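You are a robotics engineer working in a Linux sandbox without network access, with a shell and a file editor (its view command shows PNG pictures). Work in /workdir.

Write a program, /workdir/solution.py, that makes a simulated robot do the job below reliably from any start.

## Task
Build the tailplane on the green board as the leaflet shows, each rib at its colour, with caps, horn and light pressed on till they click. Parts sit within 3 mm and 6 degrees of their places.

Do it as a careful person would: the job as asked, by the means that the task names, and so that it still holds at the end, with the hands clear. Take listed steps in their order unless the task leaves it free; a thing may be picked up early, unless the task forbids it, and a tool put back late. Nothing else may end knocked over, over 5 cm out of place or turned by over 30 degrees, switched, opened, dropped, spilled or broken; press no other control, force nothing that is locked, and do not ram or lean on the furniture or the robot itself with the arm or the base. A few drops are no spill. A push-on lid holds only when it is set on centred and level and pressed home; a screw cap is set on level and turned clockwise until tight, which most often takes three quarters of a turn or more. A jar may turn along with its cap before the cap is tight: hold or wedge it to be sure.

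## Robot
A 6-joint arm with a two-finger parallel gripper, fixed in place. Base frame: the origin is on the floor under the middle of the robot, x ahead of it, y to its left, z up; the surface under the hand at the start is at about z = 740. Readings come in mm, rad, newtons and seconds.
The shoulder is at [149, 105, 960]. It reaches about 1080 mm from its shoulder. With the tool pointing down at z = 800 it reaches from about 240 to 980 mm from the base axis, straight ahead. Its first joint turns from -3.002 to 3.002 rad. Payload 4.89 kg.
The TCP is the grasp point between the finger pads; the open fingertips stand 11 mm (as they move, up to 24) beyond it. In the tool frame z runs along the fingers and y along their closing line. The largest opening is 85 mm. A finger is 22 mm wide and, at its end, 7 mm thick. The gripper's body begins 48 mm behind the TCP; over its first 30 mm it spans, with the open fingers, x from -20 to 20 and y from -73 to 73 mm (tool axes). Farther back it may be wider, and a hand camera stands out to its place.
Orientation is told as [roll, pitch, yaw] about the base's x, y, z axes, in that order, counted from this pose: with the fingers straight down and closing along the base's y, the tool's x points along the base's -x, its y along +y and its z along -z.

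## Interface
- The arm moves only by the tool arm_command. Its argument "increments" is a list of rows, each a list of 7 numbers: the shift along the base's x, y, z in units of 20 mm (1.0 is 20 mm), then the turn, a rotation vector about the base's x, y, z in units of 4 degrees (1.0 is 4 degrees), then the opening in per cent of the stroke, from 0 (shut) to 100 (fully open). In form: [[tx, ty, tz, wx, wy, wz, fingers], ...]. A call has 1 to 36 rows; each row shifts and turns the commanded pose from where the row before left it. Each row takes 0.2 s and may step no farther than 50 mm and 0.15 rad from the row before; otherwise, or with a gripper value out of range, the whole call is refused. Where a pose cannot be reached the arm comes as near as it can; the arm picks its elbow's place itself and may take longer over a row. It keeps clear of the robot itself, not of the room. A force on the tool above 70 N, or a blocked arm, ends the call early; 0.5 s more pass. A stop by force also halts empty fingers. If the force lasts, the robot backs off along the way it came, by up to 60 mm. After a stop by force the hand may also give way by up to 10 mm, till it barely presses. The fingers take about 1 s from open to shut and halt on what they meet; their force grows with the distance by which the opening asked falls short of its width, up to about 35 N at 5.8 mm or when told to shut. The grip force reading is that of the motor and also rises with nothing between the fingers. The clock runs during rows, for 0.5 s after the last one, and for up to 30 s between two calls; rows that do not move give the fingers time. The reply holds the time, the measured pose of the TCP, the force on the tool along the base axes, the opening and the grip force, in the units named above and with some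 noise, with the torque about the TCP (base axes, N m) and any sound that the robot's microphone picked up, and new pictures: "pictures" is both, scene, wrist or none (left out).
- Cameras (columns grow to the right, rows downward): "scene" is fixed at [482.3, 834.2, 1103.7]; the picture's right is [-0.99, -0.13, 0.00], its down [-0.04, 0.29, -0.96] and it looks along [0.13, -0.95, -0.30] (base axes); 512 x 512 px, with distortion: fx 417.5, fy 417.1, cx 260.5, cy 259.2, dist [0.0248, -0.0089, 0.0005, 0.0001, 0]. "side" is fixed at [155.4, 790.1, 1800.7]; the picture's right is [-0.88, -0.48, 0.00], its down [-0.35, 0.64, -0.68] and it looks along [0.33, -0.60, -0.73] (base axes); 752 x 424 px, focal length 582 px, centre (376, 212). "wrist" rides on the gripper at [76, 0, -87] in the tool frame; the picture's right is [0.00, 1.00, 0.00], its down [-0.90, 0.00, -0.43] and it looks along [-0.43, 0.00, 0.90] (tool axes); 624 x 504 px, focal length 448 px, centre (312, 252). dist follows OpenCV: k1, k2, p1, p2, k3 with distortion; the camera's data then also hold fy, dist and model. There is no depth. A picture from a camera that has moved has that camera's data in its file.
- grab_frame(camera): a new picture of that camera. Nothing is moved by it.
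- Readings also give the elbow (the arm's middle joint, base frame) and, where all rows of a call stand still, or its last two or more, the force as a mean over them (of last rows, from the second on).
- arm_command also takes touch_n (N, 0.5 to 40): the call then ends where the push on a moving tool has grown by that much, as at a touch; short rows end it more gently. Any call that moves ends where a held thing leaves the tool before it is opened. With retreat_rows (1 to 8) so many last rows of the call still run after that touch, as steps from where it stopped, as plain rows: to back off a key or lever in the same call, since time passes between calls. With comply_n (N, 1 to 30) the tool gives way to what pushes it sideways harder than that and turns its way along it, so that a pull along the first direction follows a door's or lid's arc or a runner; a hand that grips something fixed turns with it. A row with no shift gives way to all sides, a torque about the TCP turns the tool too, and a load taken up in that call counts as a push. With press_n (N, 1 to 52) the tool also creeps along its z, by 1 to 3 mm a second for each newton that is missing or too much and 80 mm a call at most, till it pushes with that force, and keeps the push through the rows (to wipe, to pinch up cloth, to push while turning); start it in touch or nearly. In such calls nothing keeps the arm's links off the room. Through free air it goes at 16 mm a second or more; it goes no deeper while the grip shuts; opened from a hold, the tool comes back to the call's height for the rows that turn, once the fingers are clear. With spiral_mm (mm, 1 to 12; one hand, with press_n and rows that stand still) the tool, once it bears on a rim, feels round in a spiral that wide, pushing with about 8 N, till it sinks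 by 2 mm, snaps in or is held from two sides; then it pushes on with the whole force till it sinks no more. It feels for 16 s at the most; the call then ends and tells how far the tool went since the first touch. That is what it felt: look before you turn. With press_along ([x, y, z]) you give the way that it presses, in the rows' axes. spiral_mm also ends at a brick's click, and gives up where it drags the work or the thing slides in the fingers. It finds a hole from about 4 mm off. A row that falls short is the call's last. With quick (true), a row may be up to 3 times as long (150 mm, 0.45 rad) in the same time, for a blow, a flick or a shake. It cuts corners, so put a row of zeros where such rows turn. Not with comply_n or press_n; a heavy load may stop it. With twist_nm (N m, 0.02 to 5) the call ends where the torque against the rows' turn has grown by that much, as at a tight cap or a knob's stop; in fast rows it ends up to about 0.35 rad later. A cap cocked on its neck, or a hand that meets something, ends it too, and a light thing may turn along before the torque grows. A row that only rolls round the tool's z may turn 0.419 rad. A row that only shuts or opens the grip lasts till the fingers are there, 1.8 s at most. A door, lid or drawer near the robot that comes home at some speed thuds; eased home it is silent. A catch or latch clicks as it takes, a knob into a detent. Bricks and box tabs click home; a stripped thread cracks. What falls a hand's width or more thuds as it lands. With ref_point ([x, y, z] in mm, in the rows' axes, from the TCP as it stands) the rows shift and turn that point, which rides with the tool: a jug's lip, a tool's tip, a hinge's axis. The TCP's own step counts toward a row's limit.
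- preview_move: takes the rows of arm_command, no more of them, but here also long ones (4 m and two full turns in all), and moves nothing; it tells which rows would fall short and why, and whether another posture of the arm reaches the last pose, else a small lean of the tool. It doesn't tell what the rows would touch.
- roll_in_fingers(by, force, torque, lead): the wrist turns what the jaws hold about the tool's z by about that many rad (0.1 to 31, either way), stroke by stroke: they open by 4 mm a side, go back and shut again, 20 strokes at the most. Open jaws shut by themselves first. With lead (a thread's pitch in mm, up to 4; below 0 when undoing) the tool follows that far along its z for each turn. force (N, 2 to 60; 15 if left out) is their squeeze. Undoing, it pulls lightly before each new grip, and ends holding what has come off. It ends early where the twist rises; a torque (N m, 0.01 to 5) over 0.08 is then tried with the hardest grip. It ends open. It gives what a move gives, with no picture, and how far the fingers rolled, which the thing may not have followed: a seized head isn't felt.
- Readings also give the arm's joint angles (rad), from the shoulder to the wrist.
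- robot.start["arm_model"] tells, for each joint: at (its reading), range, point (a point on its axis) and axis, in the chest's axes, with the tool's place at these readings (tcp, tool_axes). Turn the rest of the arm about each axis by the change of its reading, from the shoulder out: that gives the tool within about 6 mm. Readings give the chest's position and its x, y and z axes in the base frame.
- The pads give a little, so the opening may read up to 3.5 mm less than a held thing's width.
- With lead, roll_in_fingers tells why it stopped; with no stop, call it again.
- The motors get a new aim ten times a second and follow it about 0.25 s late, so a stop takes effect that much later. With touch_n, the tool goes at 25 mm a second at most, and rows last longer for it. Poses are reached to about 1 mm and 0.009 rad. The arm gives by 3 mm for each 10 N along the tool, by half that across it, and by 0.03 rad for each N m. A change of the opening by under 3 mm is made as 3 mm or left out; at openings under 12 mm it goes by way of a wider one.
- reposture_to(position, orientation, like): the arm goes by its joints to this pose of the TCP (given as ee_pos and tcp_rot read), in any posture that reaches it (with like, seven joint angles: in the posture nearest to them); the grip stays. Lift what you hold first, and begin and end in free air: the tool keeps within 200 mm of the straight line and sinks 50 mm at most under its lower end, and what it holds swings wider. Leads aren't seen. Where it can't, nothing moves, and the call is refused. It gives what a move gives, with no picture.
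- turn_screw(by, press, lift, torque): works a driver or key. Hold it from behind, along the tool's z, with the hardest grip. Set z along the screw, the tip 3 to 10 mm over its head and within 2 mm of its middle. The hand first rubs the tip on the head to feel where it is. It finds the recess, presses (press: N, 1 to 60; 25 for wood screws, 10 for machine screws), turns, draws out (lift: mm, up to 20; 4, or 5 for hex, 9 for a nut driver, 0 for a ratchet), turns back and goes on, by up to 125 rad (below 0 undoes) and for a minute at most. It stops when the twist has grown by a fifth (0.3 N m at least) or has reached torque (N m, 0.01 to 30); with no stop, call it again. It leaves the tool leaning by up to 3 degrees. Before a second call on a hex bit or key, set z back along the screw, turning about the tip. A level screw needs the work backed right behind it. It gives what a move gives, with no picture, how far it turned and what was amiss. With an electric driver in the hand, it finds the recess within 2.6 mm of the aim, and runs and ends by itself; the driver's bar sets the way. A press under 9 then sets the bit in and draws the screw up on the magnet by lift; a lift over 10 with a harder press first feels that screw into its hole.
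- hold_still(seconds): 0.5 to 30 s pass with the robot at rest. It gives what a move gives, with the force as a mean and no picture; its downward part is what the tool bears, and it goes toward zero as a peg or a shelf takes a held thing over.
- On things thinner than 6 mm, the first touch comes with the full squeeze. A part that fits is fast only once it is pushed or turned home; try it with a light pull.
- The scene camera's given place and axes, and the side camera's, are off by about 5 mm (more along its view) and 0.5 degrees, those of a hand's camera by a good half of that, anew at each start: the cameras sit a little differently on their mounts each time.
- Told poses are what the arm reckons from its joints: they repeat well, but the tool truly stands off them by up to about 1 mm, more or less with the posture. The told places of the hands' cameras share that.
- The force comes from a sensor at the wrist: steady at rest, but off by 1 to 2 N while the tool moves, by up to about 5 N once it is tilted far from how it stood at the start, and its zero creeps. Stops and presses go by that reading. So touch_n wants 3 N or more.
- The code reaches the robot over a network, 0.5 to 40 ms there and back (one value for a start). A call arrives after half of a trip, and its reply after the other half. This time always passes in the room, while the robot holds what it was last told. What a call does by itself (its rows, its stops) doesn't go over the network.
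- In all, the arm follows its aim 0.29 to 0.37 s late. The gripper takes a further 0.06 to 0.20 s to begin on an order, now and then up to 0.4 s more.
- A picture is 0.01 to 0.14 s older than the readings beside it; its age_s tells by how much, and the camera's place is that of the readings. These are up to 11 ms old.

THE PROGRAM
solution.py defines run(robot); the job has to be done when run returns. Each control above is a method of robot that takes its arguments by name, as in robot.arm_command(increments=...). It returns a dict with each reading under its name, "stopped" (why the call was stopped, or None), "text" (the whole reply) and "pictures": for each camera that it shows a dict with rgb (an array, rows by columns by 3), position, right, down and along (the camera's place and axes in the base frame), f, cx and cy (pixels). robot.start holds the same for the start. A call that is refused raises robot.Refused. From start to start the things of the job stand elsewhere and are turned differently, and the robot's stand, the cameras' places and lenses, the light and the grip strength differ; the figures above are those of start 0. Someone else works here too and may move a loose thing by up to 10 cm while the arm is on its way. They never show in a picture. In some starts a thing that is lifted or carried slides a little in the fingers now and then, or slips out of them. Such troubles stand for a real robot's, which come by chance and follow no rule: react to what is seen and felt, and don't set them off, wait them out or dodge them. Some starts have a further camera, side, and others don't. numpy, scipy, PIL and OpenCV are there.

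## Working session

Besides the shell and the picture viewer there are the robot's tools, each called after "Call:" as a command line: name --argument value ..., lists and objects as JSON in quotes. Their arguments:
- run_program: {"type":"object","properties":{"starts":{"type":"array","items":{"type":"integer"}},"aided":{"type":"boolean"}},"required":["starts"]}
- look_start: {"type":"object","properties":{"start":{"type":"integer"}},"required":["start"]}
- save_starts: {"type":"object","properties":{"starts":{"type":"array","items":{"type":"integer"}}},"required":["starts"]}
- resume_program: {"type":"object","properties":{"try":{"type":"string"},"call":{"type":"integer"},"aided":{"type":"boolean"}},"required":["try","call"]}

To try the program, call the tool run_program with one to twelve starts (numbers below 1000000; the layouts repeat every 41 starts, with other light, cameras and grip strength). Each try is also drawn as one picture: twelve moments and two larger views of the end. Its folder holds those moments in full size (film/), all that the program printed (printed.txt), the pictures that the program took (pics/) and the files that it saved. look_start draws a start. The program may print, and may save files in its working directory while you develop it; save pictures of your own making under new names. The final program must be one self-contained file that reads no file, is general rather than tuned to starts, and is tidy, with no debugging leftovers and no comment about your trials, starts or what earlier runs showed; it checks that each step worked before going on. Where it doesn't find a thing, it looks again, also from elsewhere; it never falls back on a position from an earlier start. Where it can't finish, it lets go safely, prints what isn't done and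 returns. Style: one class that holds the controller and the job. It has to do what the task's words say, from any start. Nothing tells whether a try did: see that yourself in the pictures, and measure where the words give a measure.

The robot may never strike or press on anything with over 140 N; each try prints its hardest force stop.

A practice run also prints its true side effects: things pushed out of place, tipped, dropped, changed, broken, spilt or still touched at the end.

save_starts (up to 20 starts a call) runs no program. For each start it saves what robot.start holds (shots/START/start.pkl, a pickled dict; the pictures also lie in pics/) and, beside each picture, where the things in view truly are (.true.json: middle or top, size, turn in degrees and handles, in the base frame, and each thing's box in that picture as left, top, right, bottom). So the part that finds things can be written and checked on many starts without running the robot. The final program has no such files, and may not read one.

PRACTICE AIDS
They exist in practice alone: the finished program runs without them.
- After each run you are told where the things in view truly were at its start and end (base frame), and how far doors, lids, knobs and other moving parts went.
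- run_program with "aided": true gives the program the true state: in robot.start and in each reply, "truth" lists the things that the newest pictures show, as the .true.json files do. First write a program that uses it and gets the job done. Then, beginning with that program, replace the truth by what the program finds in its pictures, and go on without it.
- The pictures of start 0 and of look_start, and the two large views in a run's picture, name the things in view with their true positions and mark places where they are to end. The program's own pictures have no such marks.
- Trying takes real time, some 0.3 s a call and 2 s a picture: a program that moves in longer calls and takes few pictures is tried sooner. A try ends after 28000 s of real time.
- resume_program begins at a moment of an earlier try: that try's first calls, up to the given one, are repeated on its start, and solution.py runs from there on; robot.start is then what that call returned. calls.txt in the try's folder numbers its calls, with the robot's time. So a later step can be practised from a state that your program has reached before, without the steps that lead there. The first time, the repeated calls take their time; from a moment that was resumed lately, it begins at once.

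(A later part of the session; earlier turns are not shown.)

```bash
cd /workdir; wc -l src/*.py; cat src/a_head.py src/d_arm.py
```

```text
    96 src/a_head.py
   249 src/b_shapes.py
   303 src/c_vision.py
   133 src/d_arm.py
   214 src/e_parts.py
   318 src/f_find.py
   304 src/g_plan.py
   677 src/h_builder.py
  2294 total
"""Builds the tailplane on the green board, in the order of the leaflet.

Every part is a small solid model.  The models are matched to the pictures of the wrist camera
to find the parts, to measure how they sit in the fingers and to check that they are in place.
Lengths are in mm and poses are 4 x 4 matrices in the robot's base frame.  The jig frame has its
origin on the board between the dots: x runs from root to tip, y towards the nose, z up.
"""
import contextlib
import functools
import itertools
import re
from dataclasses import dataclass

import cv2
import numpy as np
from scipy.ndimage import gaussian_filter, maximum_filter1d
from scipy.optimize import least_squares
from scipy.sparse.csgraph import dijkstra
from scipy.spatial import ConvexHull, KDTree
from scipy.spatial.transform import Rotation

X, Y, Z = np.eye(3)


# ---------------------------------------------------------------- poses

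def turn(axis, degrees):
    return Rotation.from_rotvec(np.radians(degrees) * np.asarray(axis, float)).as_matrix()


def pose(xyz=(0, 0, 0), yaw=0.0, rot=None):
    out = np.eye(4)
    out[:3, :3] = turn(Z, yaw) if rot is None else rot
    out[:3, 3] = xyz
    return out


def inv(t):
    return pose(-t[:3, :3].T @ t[:3, 3], rot=t[:3, :3].T)


def apply(t, points):
    return np.asarray(points, float) @ t[:3, :3].T + t[:3, 3]


def shifted(t, by):
    """One pose or a stack of them, moved by one shift or a stack of them."""
    return t + (by @ np.eye(3, 4))[..., None] * (0, 0, 0, 1)


def twist(x):
    """The pose for a shift x[:3] and a rotation vector x[3:] in degrees."""
    return pose(x[:3], rot=turn(x[3:6], 1.0))


def untwist(t):
    return np.r_[t[:3, 3], np.degrees(Rotation.from_matrix(t[:3, :3]).as_rotvec())]


def difference(start, goal):
    """The shift and the turn, both along the outer axes, that lead from one pose to another."""
    return untwist(pose(goal[:3, 3] - start[:3, 3], rot=goal[:3, :3] @ start[:3, :3].T))


def moved(start, change):
    return pose(start[:3, 3] + change[:3], rot=turn(change[3:], 1.0) @ start[:3, :3])


def nearest_on(path, t):
    """The pose on a path that is most like t."""
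    scale = np.array([1, 1, 1, 3, 3, 3]) ** 2
    poses = []
    for start, goal in zip(path, path[1:]):
        change = difference(start, goal)
        share = (difference(start, t) * scale) @ change / (change * scale @ change + 1e-9)
        poses.append(moved(start, change * np.clip(share, 0, 1)))
    return min(poses, key=lambda p: difference(p, t) ** 2 @ scale)


def unit(v):
    return v / (np.linalg.norm(v, axis=-1, keepdims=True) + 1e-12)


def heading(v):
    return np.degrees(np.arctan2(v[1], v[0]))


def wrap(degrees):
    return (degrees + 180.0) % 360.0 - 180.0


def lean(t):
    """The angle between a tool's z and straight down."""
    return np.degrees(np.arccos(np.clip(-t[2, 2], -1, 1)))


# ---------------------------------------------------------------- arm and hand

DOWN = np.diag([-1.0, 1.0, -1.0])
FULL_OPENING = 85.0
LONGEST_REACH, SHORTEST_REACH, LAST_JOINT_LIMIT = 806.0, 190.0, 171.0
LINK_RADIUS, BODY_BULGE = 60.0, 115.0


class Posture:
    """Where the links lie for one tool pose or a stack of them; shoulder is on the arm's axis."""

    def __init__(self, tool, shoulder):
        self.shoulder, self.along = shoulder, tool[..., :3, 2]
        self.wrist = tool[..., :3, 3] - 242.2 * self.along - shoulder
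        x, y = self.wrist[..., 0], self.wrist[..., 1]
        swing = np.arctan2(y, x) - np.arcsin(np.minimum(134 / np.hypot(x, y), 1))
        self.outward = np.stack([np.cos(swing), np.sin(swing), 0 * swing], -1)
        self.side = np.cross(Z, self.outward)
        self.backward = unit(np.cross(self.side, self.along))
        self.forearm = self.wrist + 100 * self.backward - 134 * self.side
        self.roll = np.degrees(np.arctan2(
            np.sum(np.cross(self.backward, tool[..., :3, 0]) * self.along, -1),
            np.sum(self.backward * tool[..., :3, 0], -1)))
        self.stretch = np.linalg.norm(self.forearm, axis=-1)
        shortest = SHORTEST_REACH + BODY_BULGE * ramp(self.forearm[..., 2], 80, -40)
        self.reachable = ((self.stretch < LONGEST_REACH) & (np.abs(self.roll) < LAST_JOINT_LIMIT)
                          & (np.sum(self.forearm * self.outward, -1) > shortest))

    def links(self):
        """The middle lines of the forearm and of the wrist, as a chain of points."""
        towards = self.forearm / self.stretch
        along = (self.stretch ** 2 + 425 ** 2 - 392 ** 2) / (2 * self.stretch)
        elbow = along * towards + np.sqrt(max(425 ** 2 - along ** 2, 0)) * np.cross(towards, self.side)
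        return self.shoulder + np.array([elbow, self.forearm, self.forearm + 134 * self.side,
                                         self.wrist, self.wrist + 80 * self.along])


def sweep(start, goal, shoulder):
    """Poses from start to goal round the arm's axis, with the last joint turning the direct way."""
    def state(tool):
        offset = tool[:3, 3] - shoulder
        along = turn(Z, -heading(offset)) @ tool[:3, 2]
        return np.r_[heading(offset), np.hypot(*offset[:2]), offset[2], along, Posture(tool, shoulder).roll]

    first = state(start)
    change = state(goal) - first
    change[0] = wrap(change[0])
    count = max(np.linalg.norm(goal[:3, 3] - start[:3, 3]) / 34, abs(change[6]) / 6 + abs(change[0]) / 6,
                np.linalg.norm(change[3:6]) / 0.1)
    path = []
    for share in np.linspace(0, 1, int(count) + 2)[1:-1]:
        now = first + share * change
        swing = turn(Z, now[0])
        tool = pose(shoulder + swing @ (now[1], 0, now[2]))
        tool[:3, 2] = along = swing @ unit(now[3:6])
        tool[:3, 0] = turn(along, now[6]) @ Posture(tool, shoulder).backward
        tool[:3, 1] = np.cross(along, tool[:3, 0])
        path.append(tool)
    return path + [goal]


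def fingertip(opening):
    """How far the fingertips stand beyond the TCP."""
    return np.sqrt(57.15 ** 2 - (opening / 2 - 5.5) ** 2) - 32.9


def hand_boxes(opening):
    """Low and high corners of boxes round the half of the hand on the tool's +y side."""
    face, tip = opening / 2, fingertip(opening)
    return np.array([
        [(-11, face, tip - 37.5), (11, face + 7.1, tip)],
        [(-8, face + 7, tip - 37.5), (8, face + 13.8, tip - 5)],
        [(-19.5, face, tip - 58), (19.5, face + 28, tip - 36)],
        [(-22, 0, -100), (22, min(face + 44, 76), tip - 55)],
        [(-42, 0, -165), (42, 42, -86)],
        [(32, 0, -132), (88, 32, -81)],
        [(80, 0, -132), (100, 32, -95)],
        [(-58, 0, -119), (-32, 24, -71)]])


def hand_corners(opening):
    corners = np.array([c for box in hand_boxes(opening) for c in itertools.product(*box.T)])
    return np.vstack([corners, corners * (1, -1, 1)])


@functools.lru_cache(maxsize=None)
def hand_points(opening):
    """Points on those faces of the hand that can meet something from above."""
    points = []
    for (low, high), spacing in zip(hand_boxes(opening), (4, 4, 6, 8, 9, 9, 9, 9)):
        grid = np.array(list(itertools.product(
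            *[np.linspace(a, b, int(np.ceil((b - a) / spacing)) + 1) for a, b in zip(low, high)])))
        points.append(grid[(grid[:, 0] == low[0]) | (grid[:, 0] == high[0]) | (grid[:, 2] == high[2])])
    return np.vstack(points + [p * (1, -1, 1) for p in points]).astype(np.float32)


@functools.lru_cache(maxsize=None)
def finger_shape(opening):
    """The fingers as far as the wrist camera sees them."""
    shape = Shape()
    for low, high in hand_boxes(opening)[:4]:
        for side in (-1, 1):
            inner = side * max(low[1], opening / 2)
            shape.box((low[0], high[0]), (inner, side * high[1]), (low[2], high[2]), "black")
    return shape.done()


def hand_gap(tool, opening, points, most=10.0):
    """The least distance from the hand to the bench and to some points, up to most."""
    lowest = apply(tool, hand_corners(opening))[:, 2].min()
    points = points[points[:, 2] > lowest - most]
    local = apply(inv(tool), points[np.abs(points - tool[:3, 3]).max(1) < 190])
    local[:, 1] = np.abs(local[:, 1])
    gap = min(most, lowest - BENCH_Z + 1.5)
    for low, high in hand_boxes(opening):
        beyond = np.maximum(low - local, local - high)
        beyond = beyond[beyond.max(1) < gap]
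        if len(beyond):
            gap = min(gap, np.linalg.norm(np.maximum(beyond, 0), axis=1).min())
    return gap


def arm_gap(posture, points):
    """The least distance from the arm's links to the bench and to some points."""
    chain = posture.links()
    points = points[points[:, 2] > chain[:, 2].min() - LINK_RADIUS - 10]
    gap = chain[:, 2].min() - BENCH_Z
    for a, b in zip(chain, chain[1:]):
        share = np.clip((points - a) @ (b - a) / ((b - a) @ (b - a)), 0, 1)
        gap = np.linalg.norm(points - a - share[:, None] * (b - a), axis=1).min(initial=gap)
    return gap - LINK_RADIUS
```

```bash
cd /workdir; cat src/h_builder.py | head -420
```

```text
# ---------------------------------------------------------------- the job

SURFACE_Z = 740.0
CRUISE_Z = 80.0


class Trouble(Exception):
    """A step did not work out."""


class NoWay(Trouble):
    """The arm has no free way to a pose."""


class NoGrip(Trouble):
    """A part can't be gripped as it lies."""


class TailplaneBuilder:
    """Drives the arm and keeps track of the bench.  All poses in here are in the jig frame."""

    def __init__(self, robot):
        self.robot = robot
        self.jig = pose((0, 0, SURFACE_Z - BENCH_Z))
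        self.clicked = False
        self.read(robot.start)
        self.aim, self.opening = self.tool, FULL_OPENING
        self.mount = inv(self.jig @ self.tool) @ View(robot.start["pictures"]["wrist"]).told
        self.mount_error, self.gains = np.eye(4), np.ones(3)
        self.board = Thing("board", board_shape(), np.eye(4))
        self.holders = Thing("holders", holders_shape(), np.eye(4))
        self.room = Thing("room", room_shape())
        self.leaflet = Thing("leaflet", leaflet_shape())
        self.parts = make_parts()
        self.held = self.in_hand = None
        self.rng = np.random.default_rng(0)

    # ------------------------------------------------------------ moving

    def read(self, reply):
        self.reply = reply
        measured = pose(reply["ee_pos"], rot=Rotation.from_euler("xyz", reply["tcp_rot"]).as_matrix() @ DOWN)
        self.tool = inv(self.jig) @ measured
        self.force = self.jig[:3, :3].T @ reply["force"]
        self.clicked |= bool(re.search(r"heard:.*(snap|click)", reply["text"]))

    @property
    def shoulder(self):
        arm = self.robot.start
        return apply(inv(self.jig), np.add(arm["chest position"], arm["arm_model"]["point"][0]))

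    def follow(self, path, step=40.0, **guards):
        """Moves the aim through some poses; returns why the arm stopped on the way, or None."""
        poses = [self.aim]
        for goal in path:
            start = poses[-1]
            change = difference(start, goal)
            count = int(max(np.linalg.norm(change[:3]) / step, np.linalg.norm(change[3:]) / 7.5)) + 1
            poses += [moved(start, change * (i + 1) / count) for i in range(count)]
        for first in range(0, len(poses) - 1, 36):
            chunk = poses[first:first + 37]
            changes = [difference(self.jig @ a, self.jig @ b) for a, b in zip(chunk, chunk[1:])]
            rows = [[*c[:3] / 20, *c[3:] / 4, self.opening / FULL_OPENING * 100] for c in changes]
            self.read(self.robot.arm_command(increments=np.array(rows).tolist(), **guards))
            stopped = self.reply["stopped"]
            self.aim = chunk[-1]
            if stopped:
                self.aim = nearest_on(chunk, self.tool) if "row's line" in stopped else self.tool
            if self.held is not None and (self.reply["width"] < 1.5 or "left the tool" in (stopped or "")):
                part, self.held = self.held, None
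                row = np.argmin([np.linalg.norm((t - self.tool)[:3, 3]) for t in chunk])
                part.lose(chunk[max(row - 2, 0)] @ self.in_hand)
                raise Trouble(f"the {part.name} slipped out of the fingers")
            if stopped:
                return stopped
        return None

    def settle(self, goal, reach=0.0):
        """Goes to a pose in free air and trims the aim till points that far off are near their places."""
        for _ in range(3):
            if self.follow([goal, goal]):
                raise Trouble("the hand met something")
            error = difference(goal, self.tool)
            if np.abs(error[:3]).max() < 0.65 and np.abs(error[3:]).max() < max(0.3, np.degrees(0.6 / (reach + 35))):
                return
            self.aim = moved(self.aim, error * np.where(np.abs(error) > [1.2] * 3 + [0.6] * 3, 1, 0.6))
        self.aim = goal

    def obstacles(self, *without):
        things = [self.board, self.holders, self.room, self.leaflet, *self.parts]
        return np.vstack([apply(t.pose, t.shape.skin) for t in things
                          if t.pose is not None and t is not self.held and t not in without])

    def is_free(self, tool, points):
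        """Whether arm, hand and what it holds keep well away from some points in this pose."""
        posture = Posture(tool, self.shoulder)
        if not posture.reachable or arm_gap(posture, points) < 0 or hand_gap(tool, self.opening, points) < 8:
            return False
        if self.held is None:
            return True
        local, shape = apply(inv(tool @ self.in_hand), points), self.held.shape
        return not np.any(np.all((local > shape.low - 10) & (local < shape.high + 10), axis=1))

    @property
    def cruise(self):
        """A height at which the hand passes over all the parts."""
        return max([CRUISE_Z] + [apply(part.pose, part.shape.corners)[:, 2].max() + 16
                                 for part in self.parts if part.pose is not None and part is not self.held])

    def raised(self, tool, height=None):
        """The pose lifted till neither the hand nor what it holds reaches below a height."""
        height = self.cruise if height is None else height
        corners = hand_corners(min(self.opening, 11))
        if self.held is not None:
            corners = np.vstack([corners, apply(self.in_hand, self.held.shape.corners)])
        return shifted(tool, Z * max(0, height - apply(tool, corners)[:, 2].min()))

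    def skimming(self, path):
        """A path with the held part no higher than it takes to pass over what is near, so that it can't fall far."""
        points, tops = self.obstacles()[::3], []
        own = np.vstack([hand_corners(self.reply["width"]), apply(self.in_hand, self.held.shape.points[::4])])
        for tool in path:
            outline = apply(tool, own)
            outline = outline[outline[:, 2] < outline[:, 2].min() + 50, :2]
            near = KDTree(outline).query(points[:, :2], distance_upper_bound=35)[0] < 35
            tops.append(points[near, 2].max(initial=BENCH_Z))
        heights = np.minimum(maximum_filter1d(tops, 3) + 15 + 0.02 * self.held.shape.length, self.cruise)
        low = [self.raised(shifted(tool, -500 * Z), height) for tool, height in zip(path, heights)]
        low[0] = shifted(low[0], Z * max(0, (self.aim - low[0])[2, 3]))
        return low[:1] * 2 + low[:-1] + path[-1:]

    def route(self, goal):
        """A way up, across and down that keeps clear of the tall things."""
        points, cruise = self.obstacles(), self.cruise
        points = points[points[:, 2] > CRUISE_Z - 20]
        ends = np.array([self.raised(t) for t in (self.aim, goal)])

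        def drawn_in(tool, by):
            return shifted(tool, -by * unit((tool[:3, 3] - self.shoulder) * (1, 1, 0)))

        def is_free(tool):
            return np.linalg.norm((ends - tool)[:, :3, 3], axis=1).min() < 25 or self.is_free(tool, points)

        for higher, nearer in ((0, 0), (0, 60), (60, 0), (60, 60), (0, 140), (140, 60), (140, 140), (260, 140)):
            ways = [self.raised(drawn_in(t, nearer), cruise + higher) for t in ends]
            stops = [ends[0], *ways, ends[1]] if higher or nearer else ends
            path = [ends[0]] + [t for a, b in zip(stops, stops[1:]) for t in sweep(a, b, self.shoulder)]
            if all(map(is_free, path)):
                low = path if higher or self.held is None else self.skimming(path)
                return (low if low is path or all(map(is_free, low[3:])) else path) + [goal]
        raise NoWay("there is no free way")

    def travel(self, goal):
        stopped = self.follow(self.route(goal) + [goal])
        if stopped:
            raise Trouble(f"the arm was stopped on its way ({stopped})")
        self.aim = self.tool

    def rise(self):
        self.follow([self.raised(self.aim)] * 2, step=25)

    def set_opening(self, opening):
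        self.opening = opening
        self.follow([self.aim])

    # ------------------------------------------------------------ seeing

    def take_view(self):
        view = View(self.robot.grab_frame(camera="wrist")["pictures"]["wrist"])
        view.camera = inv(self.jig) @ view.told @ self.mount_error
        view.balance(self.gains)
        fingers = finger_shape(round(2 * self.reply["width"]) / 2)
        hand = Canvas(view).draw(fingers, inv(self.mount @ self.mount_error), HAND).owner == HAND
        view.hand = cv2.dilate(np.uint8(hand), np.ones((5, 5))) > 0
        return view

    def look_at(self, target, distance, swing=0.0, tilt=0.0):
        """A list with a view of a point from about that distance, or none if there is no room.

        The tool is swung about the vertical and tilted outward by about the given angles.
        """
        points = self.obstacles()
        outward = heading(np.asarray(target) - self.shoulder)
        self.opening = FULL_OPENING
        for farther, tilted, swung in itertools.product((0, 70, 150), (0, 12, -12, 24), (0, 30, -30, 60)):
            rot = turn(Z, outward + swing + swung) @ turn(Y, -tilt - tilted) @ DOWN
            tool = pose(target - rot @ apply(self.mount, Z * (distance + farther)), rot=rot)
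            if self.is_free(tool, points) and self.raised(tool)[2, 3] < tool[2, 3] + 1:
                with contextlib.suppress(Trouble):
                    self.travel(tool)
                    return [self.take_view()]
        return []

    def look_round(self, target, distance):
        """Views of a spot from three sides and from above."""
        return [view for swing, tilt in ((-120, 5), (0, 10), (0, -22), (120, 5))
                for view in self.look_at(target, distance, swing, tilt)]

    def survey(self):
        """Views of the whole bench."""
        spots = [(x, -130) for x in (-370, -120, 130, 370)] + [(540, -20)]
        spots += [(x, 130) for x in (390, 130, -130, -370)]
        return [view for x, y in spots for view in self.look_at(np.array([x, y, BENCH_Z]), 400, tilt=-12)]

    def scenes(self, views, *without):
        """The views, each with a depth picture of all that is known to stand on the bench."""
        things = [t for t in (self.board, self.holders, self.leaflet, *self.parts)
                  if t.pose is not None and t is not self.held and t not in without]
        scenes = [(view, Canvas(view)) for view in views]
        for (view, canvas), (owner, thing) in itertools.product(scenes, enumerate(things)):
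            canvas.draw(thing.shape, inv(view.camera) @ thing.pose, owner)
        return scenes

    def move_jig(self, by, views=()):
        """Moves the jig frame, while the arm and the given views stay where they are."""
        self.jig = self.jig @ by
        self.tool, self.aim = inv(by) @ self.tool, inv(by) @ self.aim
        for view in views:
            view.camera = inv(self.jig) @ view.told @ self.mount_error

    def find_board(self):
        """Puts the jig frame roughly on the green board."""
        views = [View(picture) for picture in self.robot.start["pictures"].values()]
        for view in views:
            view.balance(grey_gains(view.rgb.reshape(-1, 3)))
        self.move_jig(np.eye(4), views)
        outward = heading(self.tool[:3, 3] - self.shoulder)
        guess, _ = spot_board(views, self.shoulder)
        targets = [guess[:3, 3]] + [self.shoulder * (1, 1, 0) + 720 * turn(Z, outward + side)[:, 0]
                                    for side in (0, -35, 35, -70, 70)]
        for target in targets:
            self.follow([self.raised(self.aim, 310)])
            views = self.look_at(target, 490)
            found, share = spot_board(views, self.shoulder)
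            if share > 0.2 and np.linalg.norm(found[:3, 3] - target) > 60:
                views += self.look_at(found[:3, 3], 490)
                found, share = spot_board(views, self.shoulder)
            if share > 0.5:
                self.move_jig(found, views)
                self.gains = grey_gains(np.vstack([bench_colours(view) for view in views]))
                match = align(self.board.shape, [(v, Canvas(v)) for v in views],
                              lambda x, view: inv(view.camera) @ twist(x), (10, 10, 2, 0.1, 0.1, 3),
                              {0: 15, 1: 15, 5: 4})
                self.move_jig(twist(match.x * (1, 1, 1, 0, 0, 1)), views)
                self.room.pose = np.eye(4)
                return views
        raise Trouble("the green board is nowhere to be seen")

    def calibrate(self, views):
        """Fits the jig frame and the wrist camera's mounting to views of the board."""
        sigma = (3, 3, 2, 0.01, 0.01, 1, 3, 3, 3, 0.4, 0.4, 0.4)
        for view in views:
            view.balance(self.gains)
        scenes = []
        for view in views:
            seen = align(self.board.shape, [(view, Canvas(view))], lambda x, v: inv(v.camera) @ twist(x),
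                         (4, 4, 2, 0.3, 0.3, 1), {0: 9, 1: 9, 5: 1.5})
            scenes.append((view, inv(view.camera) @ twist(seen.x)))
        marks = self.board.shape.points[::40]

        def place(x, view):
            return inv(view.camera @ twist(x[6:])) @ twist(x[:6])

        def misses(x):
            errors = [(v.pixels(apply(place(x, v), marks)) - v.pixels(apply(seen, marks))).ravel()
                      for v, seen in scenes]
            return np.r_[np.concatenate(errors) / 5, x / sigma]

        start = least_squares(misses, np.zeros(12), loss="soft_l1", f_scale=0.5).x
        match = align(self.board.shape, [(v, Canvas(v)) for v in views], place, sigma, start=start, rounds=5)
        self.mount_error = self.mount_error @ twist(match.x[6:])
        self.move_jig(twist(match.x[:6] * (1, 1, 1, 0, 0, 1)), views)
        return match

    def locate(self, part, views, window=(BENCH_X, BENCH_Y), anyhow=False):
        """Looks for a part in its holders, upright on the bench, lying, and if need be in any pose."""
        scenes = self.scenes(views, part)
        others = [other for other in self.parts if other is not part and other.pose is not None]
        homes = [h for h in part.homes if all(np.linalg.norm((h - other.pose)[:3, 3]) > 8 for other in others)]
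        homes += [] if part.pose is None else [part.pose]
        best = max((sight(part.shape, home, scenes, level(3, 1.5)) for home in homes),
                   key=lambda s: s.merit, default=Sighting(None))
        for rests, lead in ((part.rests[:1], 1.15), (part.rests[1:], 1.15 if anyhow else 1.4)):
            if best.merit < (0.7 if anyhow else 0.5):
                found = search(part, rests, scenes, window, others)
                best = found if found.merit > lead * best.merit else best
        if anyhow and best.merit < 0.7:
            found = steadied(part, hunt(part.shape, scenes, self.obstacles(part), window, self.rng), scenes)
            best = found if found.merit > 1.1 * best.merit else best
        part.pose = part.righted(best.pose) if best.merit > 0.33 else None
        return best.merit

    def find_again(self, part):
        """Looks for a part round where it was last, then all over the bench, and at last closely."""
        def around(spot, reach):
            return [np.clip((at - reach, at + reach), *limits) for at, limits in zip(spot, (BENCH_X, BENCH_Y))]

        views, merit, length = [], 0.0, part.shape.length
        if part.last_at is not None:
            views = self.look_round(part.last_at * (1, 1, 0), 310 + 0.3 * length)
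            self.review(views, part.last_at)
            merit = self.locate(part, views, around(part.last_at, 130 + 0.5 * length), True)
        if merit < 0.5:
            merit = self.locate(part, views + self.survey(), anyhow=True)
        if part.pose is not None and (merit < 0.6 or length < 60):
            spot = apply(part.pose, part.shape.middle)
            merit = self.locate(part, self.look_round(spot, 170 + 0.5 * length), around(spot, 30 + 0.5 * length), True)
        if part.pose is None or (merit < 0.45 and length < 60):
            part.pose = None
            raise Trouble(f"the {part.name} is nowhere to be seen")

    def review(self, views, spot):
        """Refits the loose parts near a spot, and looks for those that have gone."""
        for part in self.parts:
            if part.placed or part.pose is None or np.linalg.norm(
                    (apply(part.pose, part.shape.points) - spot)[:, :2], axis=1).min() > 110:
                continue
            seen = sight(part.shape, part.pose, self.scenes(views, part), level(4, 2))
            if seen.merit > 0.3:
                part.pose = seen.pose
            else:
                part.lose(part.pose)
                self.locate(part, views)

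    def confirm(self, part, view):
        """Refits a loose part in a close view, and gives it up for lost if it is not there."""
        seen = sight(part.shape, part.pose, self.scenes([view], part), level(4, 0 if len(part.turns) > 2 else 3))
        if seen.merit < 0.27:
            part.lose(part.pose)
            raise Trouble(f"the {part.name} is not where it was")
        part.pose = seen.pose

    def gauge(self, view):
        """Fits the pose of the held part between the fingers, where it may have sunk or swung."""
        shape, scenes = self.held.shape, self.scenes([view])
        pads = pose(Z * (fingertip(self.reply["width"]) - 7))
        camera, local = inv(view.camera) @ self.tool @ pads, inv(pads) @ self.in_hand
        down = -self.tool[2, :3] * (1, 0, 1)
        trials = [(0.04, 0, (0.8, 0.4, 0.5, 0.5, 0.3, 0.7), {0: 1.5})]
        trials += [(0.0, sunk, (0.8 + 3 * abs(down[0]), 0.4, 3, 0.7, 3, 0.7), {0: 1.5, 2: 2.5, 4: 4}) for sunk in (1.5, 5)]
        trials += [(-0.2, 4, (6, 0.5, 6, 1, 10, 1), {0: 12, 2: 10, 4: 20})]
        best = None
        for favour, sunk, sigma, ranges in trials:
            match = align(shape, scenes, lambda x, _: camera @ twist(x) @ local, sigma, ranges,
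                          np.r_[sunk * down, 0, 0, 0], rounds=4)
            score = match.support + favour - 0.1 * max(0, -1.5 - match.x[:3] @ down)
            if best is None or score > best[0]:
                best = score, match
        self.in_hand = pads @ twist(best[1].x) @ local
        return best[1]

    def offset_seen(self, thing, view):
        """How far a thing seems to lie off its pose in a view with the held part."""
        scenes = self.scenes([view], thing)
        scenes[0][1].draw(self.held.shape, inv(view.camera) @ self.tool @ self.in_hand, HAND)
        seen = sight(thing.shape, thing.pose, scenes, (), sigma=(1, 1, 0.2, 0.05, 0.05, 0.3))
        return seen.pose @ inv(thing.pose) if seen.support > 0.4 else np.eye(4)

    def misfit(self, part, views):
        """Measures a part that should be in its seat; returns how far it is off, a degree counting 0.5 mm."""
        scenes = self.scenes(views, part)
        seat = min((part.target @ pose(yaw=yaw) for yaw in part.turns), key=lambda s: part.shape.distance(s, part.pose))
        seen = sight(part.shape, seat, scenes, level(1.5, 1), (1, 1, 0.4, 1.5, 0.3, 1.5))
        others = [sight(part.shape, shifted(seat, Z * up), scenes, (3, 0, 4, 0, 800 / (part.shape.length + 40)), (3, 3, 4, 3, 3, 3))
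                  for up in (3, 9)]
        other = max(others, key=lambda s: s.merit)
        seen = other if other.merit > seen.merit + 0.06 else seen
        if seen.merit < 0.25:
            return np.inf
        ends = [part.shape.middle + side * X * np.ptp(part.shape.corners[:, 0]) / 2 for side in (-1, 1)]
        off = max(*np.linalg.norm(apply(seen.pose, ends) - apply(seat, ends), axis=1),
                  0.5 * np.linalg.norm(difference(seat, seen.pose)[3:]))
        part.pose = seat if off < 1.5 else seen.pose
        return off

    def check(self, parts, step):
        """Looks whether some parts are in their seats, closely where in doubt, and presses home what stands proud."""
        views = [view for x, swing in ((-70, 75), (0, 0), (70, -75))
                 for view in self.look_at(np.array([x, -10, 20]), 290, swing, 5)]
        for part in parts:
            limit = 3.0 if part.step == step else 6.0
            if not part.placed or part.carrier or self.misfit(part, views) < limit - 0.5:
                continue
            for pressed in (False, True):
                off = self.misfit(part, self.look_round(apply(part.seat, part.shape.middle), 170 + 0.3 * part.shape.length))
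                if pressed or not limit < off < 12:
                    break
                self.tamp(part, [10])
            part.placed = off < limit
            if off == np.inf:
                part.lose(part.seat)

    # ------------------------------------------------------------ planning

    def stages(self, part, rests):
        """Poses on the bare bench, within easy reach, where a part may be put down; the roomiest first."""
        cell, low = 4.0, np.array([BENCH_X[0], BENCH_Y[0]])
        bare = np.ones((int(np.ptp(BENCH_X) / cell), int(np.ptp(BENCH_Y) / cell)), np.uint8)
        last = np.array(bare.shape) - 1
        bare[tuple(np.clip((self.obstacles(part)[:, :2] - low) // cell, 0, last).astype(int).T)] = 0
        room = np.pad(cv2.distanceTransform(bare, cv2.DIST_L2, 5)[9:-9, 9:-9], 9) * cell
        spots = np.argwhere(bare[::3, ::3]) * 3
        off_reach = np.abs(np.hypot(*(low + spots * cell - self.shoulder[:2]).T) - 600)
        spots, off_reach = spots[off_reach < 200], off_reach[off_reach < 200]
        stages = []
        for rest, yaw in itertools.product(rests, (0, 90, 180, 270)):
            rest = pose(yaw=yaw) @ rest
            rest = shifted(rest, -apply(rest, part.shape.middle) * (1, 1, 0))
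            outline = np.unique(apply(rest, part.shape.points)[:, :2] // (2 * cell), axis=0).astype(int) * 2 + 1
            least = room[tuple(np.clip(spots[:, None] + outline, 0, last).T)].min(0)
            worth = (least > 12) * np.minimum(least, 120) * (1 - off_reach / 400)
            for _ in range(3):
                if worth.any():
                    spot = spots[worth.argmax()]
                    stages.append((worth.max(), shifted(rest, np.r_[low + spot * cell, 0])))
                    worth[np.linalg.norm(spots - spot, axis=1) * cell < 200] = 0
        return [stage for _, stage in sorted(stages, key=lambda stage: -stage[0])]

    def next_carry(self, part):
        """The plan that takes a part to its seat, or to where it can be gripped better."""
```

```bash
cd /workdir; sed -n 419,680p src/h_builder.py
```

```text
    def next_carry(self, part):
        """The plan that takes a part to its seat, or to where it can be gripped better."""
        points = self.obstacles(part)
        plan = plan_carry(part, part.pose, part.target, points, self.shoulder, True)
        if plan.cost < 20:
            return plan
        aloft = shifted(part.pose, 150 * Z + 200 * unit((self.shoulder - part.pose[:3, 3]) * (1, 1, 0)))
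        steady = part.nearest_rest(part.pose)[2, :3] @ part.pose[2, :3] > 0.99
        for skewed in (False, True)[:1 + steady]:
            if not plan_carry(part, part.pose, aloft, points, self.shoulder, False, skewed).grip:
                continue
            plans = [plan_chain(part, self.stages(part, part.rests), points, self.shoulder, skewed)]
            if not plans[0].grip:
                plans += [plan_to_wall(part, wall, side, points, self.shoulder, skewed)
                          for wall in part.walls for side in (0, 180)]
            plan = min(plans, key=lambda plan: plan.cost)
            if plan.grip:
                return plan
        plan = plan_pinch(part, points, self.shoulder, self.rng)
        if not plan.grip:
            raise NoGrip(f"there is no way to grip the {part.name}")
        return plan

    # ------------------------------------------------------------ handling

    def take(self, part):
        """Looks closely at a part, grips it and lifts it; returns the plan that it follows."""
        for _ in range(3):
            plan, before = self.next_carry(part), part.pose
            grasp = part.pose @ plan.grasp
            self.opening = plan.opening
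            above = self.raised(shifted(grasp, 50 * Z))
            behind = self.raised(grasp @ pose(-Z * min((above - grasp)[2, 3] / -grasp[2, 2], 150)))
            self.travel(behind if self.is_free(behind, self.obstacles()) else above)
            self.confirm(part, self.take_view())
            if part.shape.distance(before, part.pose) < 3:
                break
        grasp = part.pose @ plan.grasp
        ready, deepest = stand_off(grasp), grasp @ pose(Z * plan.grip.sink)
        self.follow([shifted(ready, Z * (self.aim - ready)[2, 3]), shifted(ready, 40 * Z)])
        self.settle(shifted(ready, 40 * Z))
        if self.follow([ready, deepest, deepest], step=5, touch_n=7) and self.tool[2, 3] > grasp[2, 3] + 1.5:
            part.lose(part.pose)
            raise Trouble(f"the fingers met something beside the {part.name}")
        error = untwist(inv(self.tool) @ grasp)
        self.set_opening(0.0)
        least, most = (0, plan.grip.width + 4) if plan.goal is None else plan.grip.width + np.array([-4.5, 2.5])
        if not max(least, 1.5) < self.reply["width"] < most:
            self.set_opening(plan.opening)
            self.follow([ready])
            part.lose(part.pose)
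            raise Trouble(f"the fingers missed the {part.name}")
        self.held, self.in_hand = part, twist(error * (1, 0, 1, 0, 1, 0)) @ inv(plan.hold)
        self.follow([shifted(self.aim, 14 * Z)], step=7)
        return plan

    def lower(self, goal, drop):
        """Lowers the held part till it is drop above its goal; returns by how much it falls short.

        Where a chamfer pushes the part aside, the hand gives way.
        """
        tool = goal @ inv(self.in_hand)
        above = shifted(tool, Z * (self.held.entry + 5))
        self.follow([shifted(above, Z * (self.aim - above)[2, 3]), above])
        self.settle(above, np.linalg.norm(apply(self.in_hand, self.held.shape.corners), axis=1).max())
        idle, depth, pushed = self.force, tool[2, 3] + drop, False
        for attempt in range(14):
            push = self.force - idle
            if attempt == 0 or (pushed and np.linalg.norm(push) < 2.5):
                self.follow([shifted(self.aim, Z * (depth - (0 if drop else 1.5) - self.aim[2, 3]))] * 2,
                            step=3.5, touch_n=9)
                pushed = False
            else:
                aside = np.clip(push[:2] / 5, -1.2, 1.2) * (np.abs(push[:2]) > 1.5)
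                if push[2] > 14 and not aside.any():
                    break
                self.follow([shifted(self.aim, np.r_[aside, -2.0 * (push[2] < 14)])] * 2)
                pushed = True
            if self.tool[2, 3] - depth < 1.3:
                break
        return self.tool[2, 3] - depth

    def push(self, forces):
        """Pushes straight down with growing forces till something clicks."""
        for force in forces:
            if not self.clicked:
                self.follow([self.aim] * 7, press_n=force, press_along=[0, 0, -1])
                self.aim = shifted(self.tool, -Z * force / 2.6)
        self.follow([shifted(self.tool, Z)])
        self.aim = self.tool

    def let_go(self, opening, place):
        self.held.pose, self.held = place, None
        self.set_opening(opening)
        self.rise()

    def put(self, plan):
        """Carries the held part to the goal of its plan, sets it in and lets go."""
        part = self.held
        self.clicked = False
        most = harmless_drop(part, plan.goal, plan.seating)
        site = Site(part.shape, plan.goal, self.obstacles(), self.shoulder, RELEASE_MARGINS, most + 2 * (most > 0) + plan.grip.sink)
        for attempt in range(3):
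            hover = shifted(plan.goal, Y * 14 * (part.shape.length > 250))
            self.travel(self.raised(hover @ inv(self.in_hand)))
            view = self.take_view()
            self.gauge(view)
            off_centre = apply(self.in_hand, plan.hold[:3, 3])[1]
            tool = plan.goal @ inv(self.in_hand) @ pose(Y * off_centre)
            (cost,), (opening,), (drop,) = site.stances(tool[None], plan.grip.width)
            if cost == np.inf or not site.admits(tool):
                raise Trouble(f"the {part.name} sits badly in the fingers")
            goal = self.offset_seen(part.carrier or self.board, view) @ plan.goal if plan.seating else plan.goal
            short = self.lower(goal, drop)
            if short < (3.5 if part.carrier else 1.8) + 2 * attempt or not plan.seating:
                break
        else:
            raise Trouble(f"the {part.name} does not go in")
        pressed = plan.seating and part.carrier is not None
        if pressed and not drop:
            self.push([22])
        self.let_go(opening + self.reply["width"] - plan.grip.width, plan.goal)
        if pressed and not self.clicked:
            self.tamp(part, (25, 38, 51))
        part.placed = self.clicked if pressed else plan.seating

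    def tamp(self, part, forces):
        """Presses a part down with the shut fingers."""
        crown = apply(part.pose, part.crown)
        tools = np.array([pose(crown + Z * fingertip(0), rot=turn(Z, yaw) @ DOWN) for yaw in range(0, 360, 30)])
        site = Site(part.shape, part.pose, self.obstacles(part), self.shoulder, RELEASE_MARGINS)
        room = np.minimum(site.others.spare(tools, 0.0)[:, 3], 6)
        tool = tools[np.argmin(posture_costs(tools, 0.0, self.shoulder) - room)]
        self.opening = 0.0
        self.travel(shifted(tool, 25 * Z))
        self.settle(shifted(tool, 14 * Z))
        self.follow([shifted(tool, -4 * Z)] * 2, step=3, touch_n=5)
        self.push(forces)
        self.rise()

    def stand_up(self, part, wall):
        """Pushes a flat part against a wall with one fingertip and rolls it upright there."""
        thickness, height = np.ptp(part.shape.corners, axis=0)[1:]
        tool, away = roll_start(part, part.pose, wall, self.shoulder), wall.foot[:3, 1]
        start = shifted(tool, away * (wall.gap + 4))
        part.lose(part.pose)
        self.opening = FULL_OPENING
        self.travel(shifted(start, 35 * Z))
        self.settle(shifted(start, 20 * Z))
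        if self.follow([start, start], step=5, touch_n=7) and self.tool[2, 3] > start[2, 3] + 2:
            raise Trouble(f"the fingers met something beside the {part.name}")
        self.follow([shifted(tool, -4 * away)] * 2, step=3, touch_n=7)
        radius, corner = height - ROLL_PRELOAD - ROLL_GAP, shifted(self.tool, -away * height - Z * ROLL_GAP)
        arc = [shifted(corner, away * (radius * np.cos(a) + (thickness - ROLL_GAP) * np.sin(a))
                       + Z * (radius * np.sin(a) + ROLL_GAP * np.cos(a))) for a in np.radians(np.linspace(0, 87, 22))]
        self.follow(arc[:1] + arc + arc[-1:] + [shifted(arc[-1], 8 * Z)], step=3)
        self.rise()

    def shove(self, part):
        """Pushes a part a little way into the open with the shut fingers, or drags it by its top."""
        tool, stroke = plan_shove(part, self.obstacles(part), self.shoulder, self.rng)
        part.lose(shifted(part.pose, stroke / 2))
        self.opening = 0.0
        self.travel(shifted(tool, 45 * Z))
        self.settle(shifted(tool, 40 * Z))
        if self.follow([tool, tool], step=5, touch_n=4):
            tool = shifted(self.tool, -1.5 * Z)
        self.follow([tool, shifted(tool, stroke), shifted(tool, stroke)], step=5, touch_n=14)
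        self.follow([shifted(self.tool, Z - 3 * unit(stroke))])
        self.rise()

    def set_aside(self):
        """Puts the held part down on the bare bench, tilted so that it settles well, or else where the hand is."""
        part, width = self.held, self.reply["width"]
        self.rise()
        place = self.tool @ self.in_hand
        places = [pose(rot=turn(X, tilt) @ turn(Z, -heading(place[:, 0]))) @ place for tilt in (0, -20, 20, -42, 42)]
        place = min(places[:1] + [p for p in places if lean(p @ inv(self.in_hand)) < 50], key=part.falls_to)
        place = shifted(place, Z * (BENCH_Z - apply(place, part.shape.corners)[:, 2].min()))
        tools = np.reshape(self.stages(part, [place]), (-1, 4, 4)) @ inv(self.in_hand)
        costs = (posture_costs(tools, width, self.shoulder, 30) + 0.6 * np.arange(len(tools))
                 + 0.02 * np.linalg.norm((tools - self.tool)[:, :3, 3], axis=1))
        for tool in tools[np.argsort(costs)[:np.isfinite(costs).sum()]]:
            if hand_gap(self.raised(tool, BENCH_Z + 4), min(width + 14, FULL_OPENING), self.obstacles()) > 3:
                with contextlib.suppress(NoWay):
                    self.travel(self.raised(tool, 20))
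                    break
        self.follow([shifted(self.aim, -Z * (self.aim[2, 3] - BENCH_Z))], step=4, touch_n=4)
        self.let_go(min(width + 14, FULL_OPENING), self.tool @ self.in_hand)
        part.lose(part.pose)

    # ------------------------------------------------------------ the job

    def prepare(self):
        """Finds the board, the leaflet's stand and the parts."""
        views = self.find_board()
        for x, distance, swing, tilt in ((0, 330, 0, -25), (-60, 260, 75, 0), (60, 260, -75, 0), (0, 250, 0, 15)):
            views += self.look_at(x * X, distance, swing, tilt)
        self.calibrate(views)
        views += self.survey()
        self.leaflet.pose = spot_leaflet(self.leaflet.shape, self.scenes(views)).pose
        for part in sorted(self.parts, key=lambda part: part.name == "root block"):
            self.locate(part, views)

    def carry(self, part):
        """Brings a part to its seat or, failing that, to where it is easier to get at."""
        if part.pose is None:
            self.find_again(part)
        try:
            plan = self.take(part)
        except NoGrip:
            return self.shove(part)
        if plan.goal is None:
            return self.set_aside()
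        self.put(plan)
        if plan.wall:
            self.stand_up(part, plan.wall)

    def mount_part(self, part):
        """Carries a part till it is in its seat or has given trouble too often."""
        troubles = 0
        for _ in range(12):
            try:
                self.carry(part)
            except Trouble as trouble:
                print(f"Trouble: {trouble}.")
                troubles += 1
                if self.held is not None:
                    self.set_aside()
                self.rise()
            if part.placed or troubles > 4:
                return

    def build(self):
        self.prepare()
        for step in sorted({part.step for part in self.parts}):
            due = [part for part in self.parts if part.step <= step]
            for _ in range(3):
                for part in due:
                    if not part.placed:
                        self.mount_part(part)
                self.check(due, step)
                if all(part.placed for part in due):
                    break
            else:
                raise Trouble(f"step {step} of the leaflet could not be finished")

    def run(self):
        try:
            self.build()
        except Trouble as trouble:
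            print(f"Stopped: {trouble}.")
        self.follow([self.raised(self.aim, 200)])
        missing = [part.name for part in self.parts if not part.placed]
        print(f"Not in place: {', '.join(missing)}." if missing else "The tailplane is built.")


def run(robot):
    TailplaneBuilder(robot).run()
```

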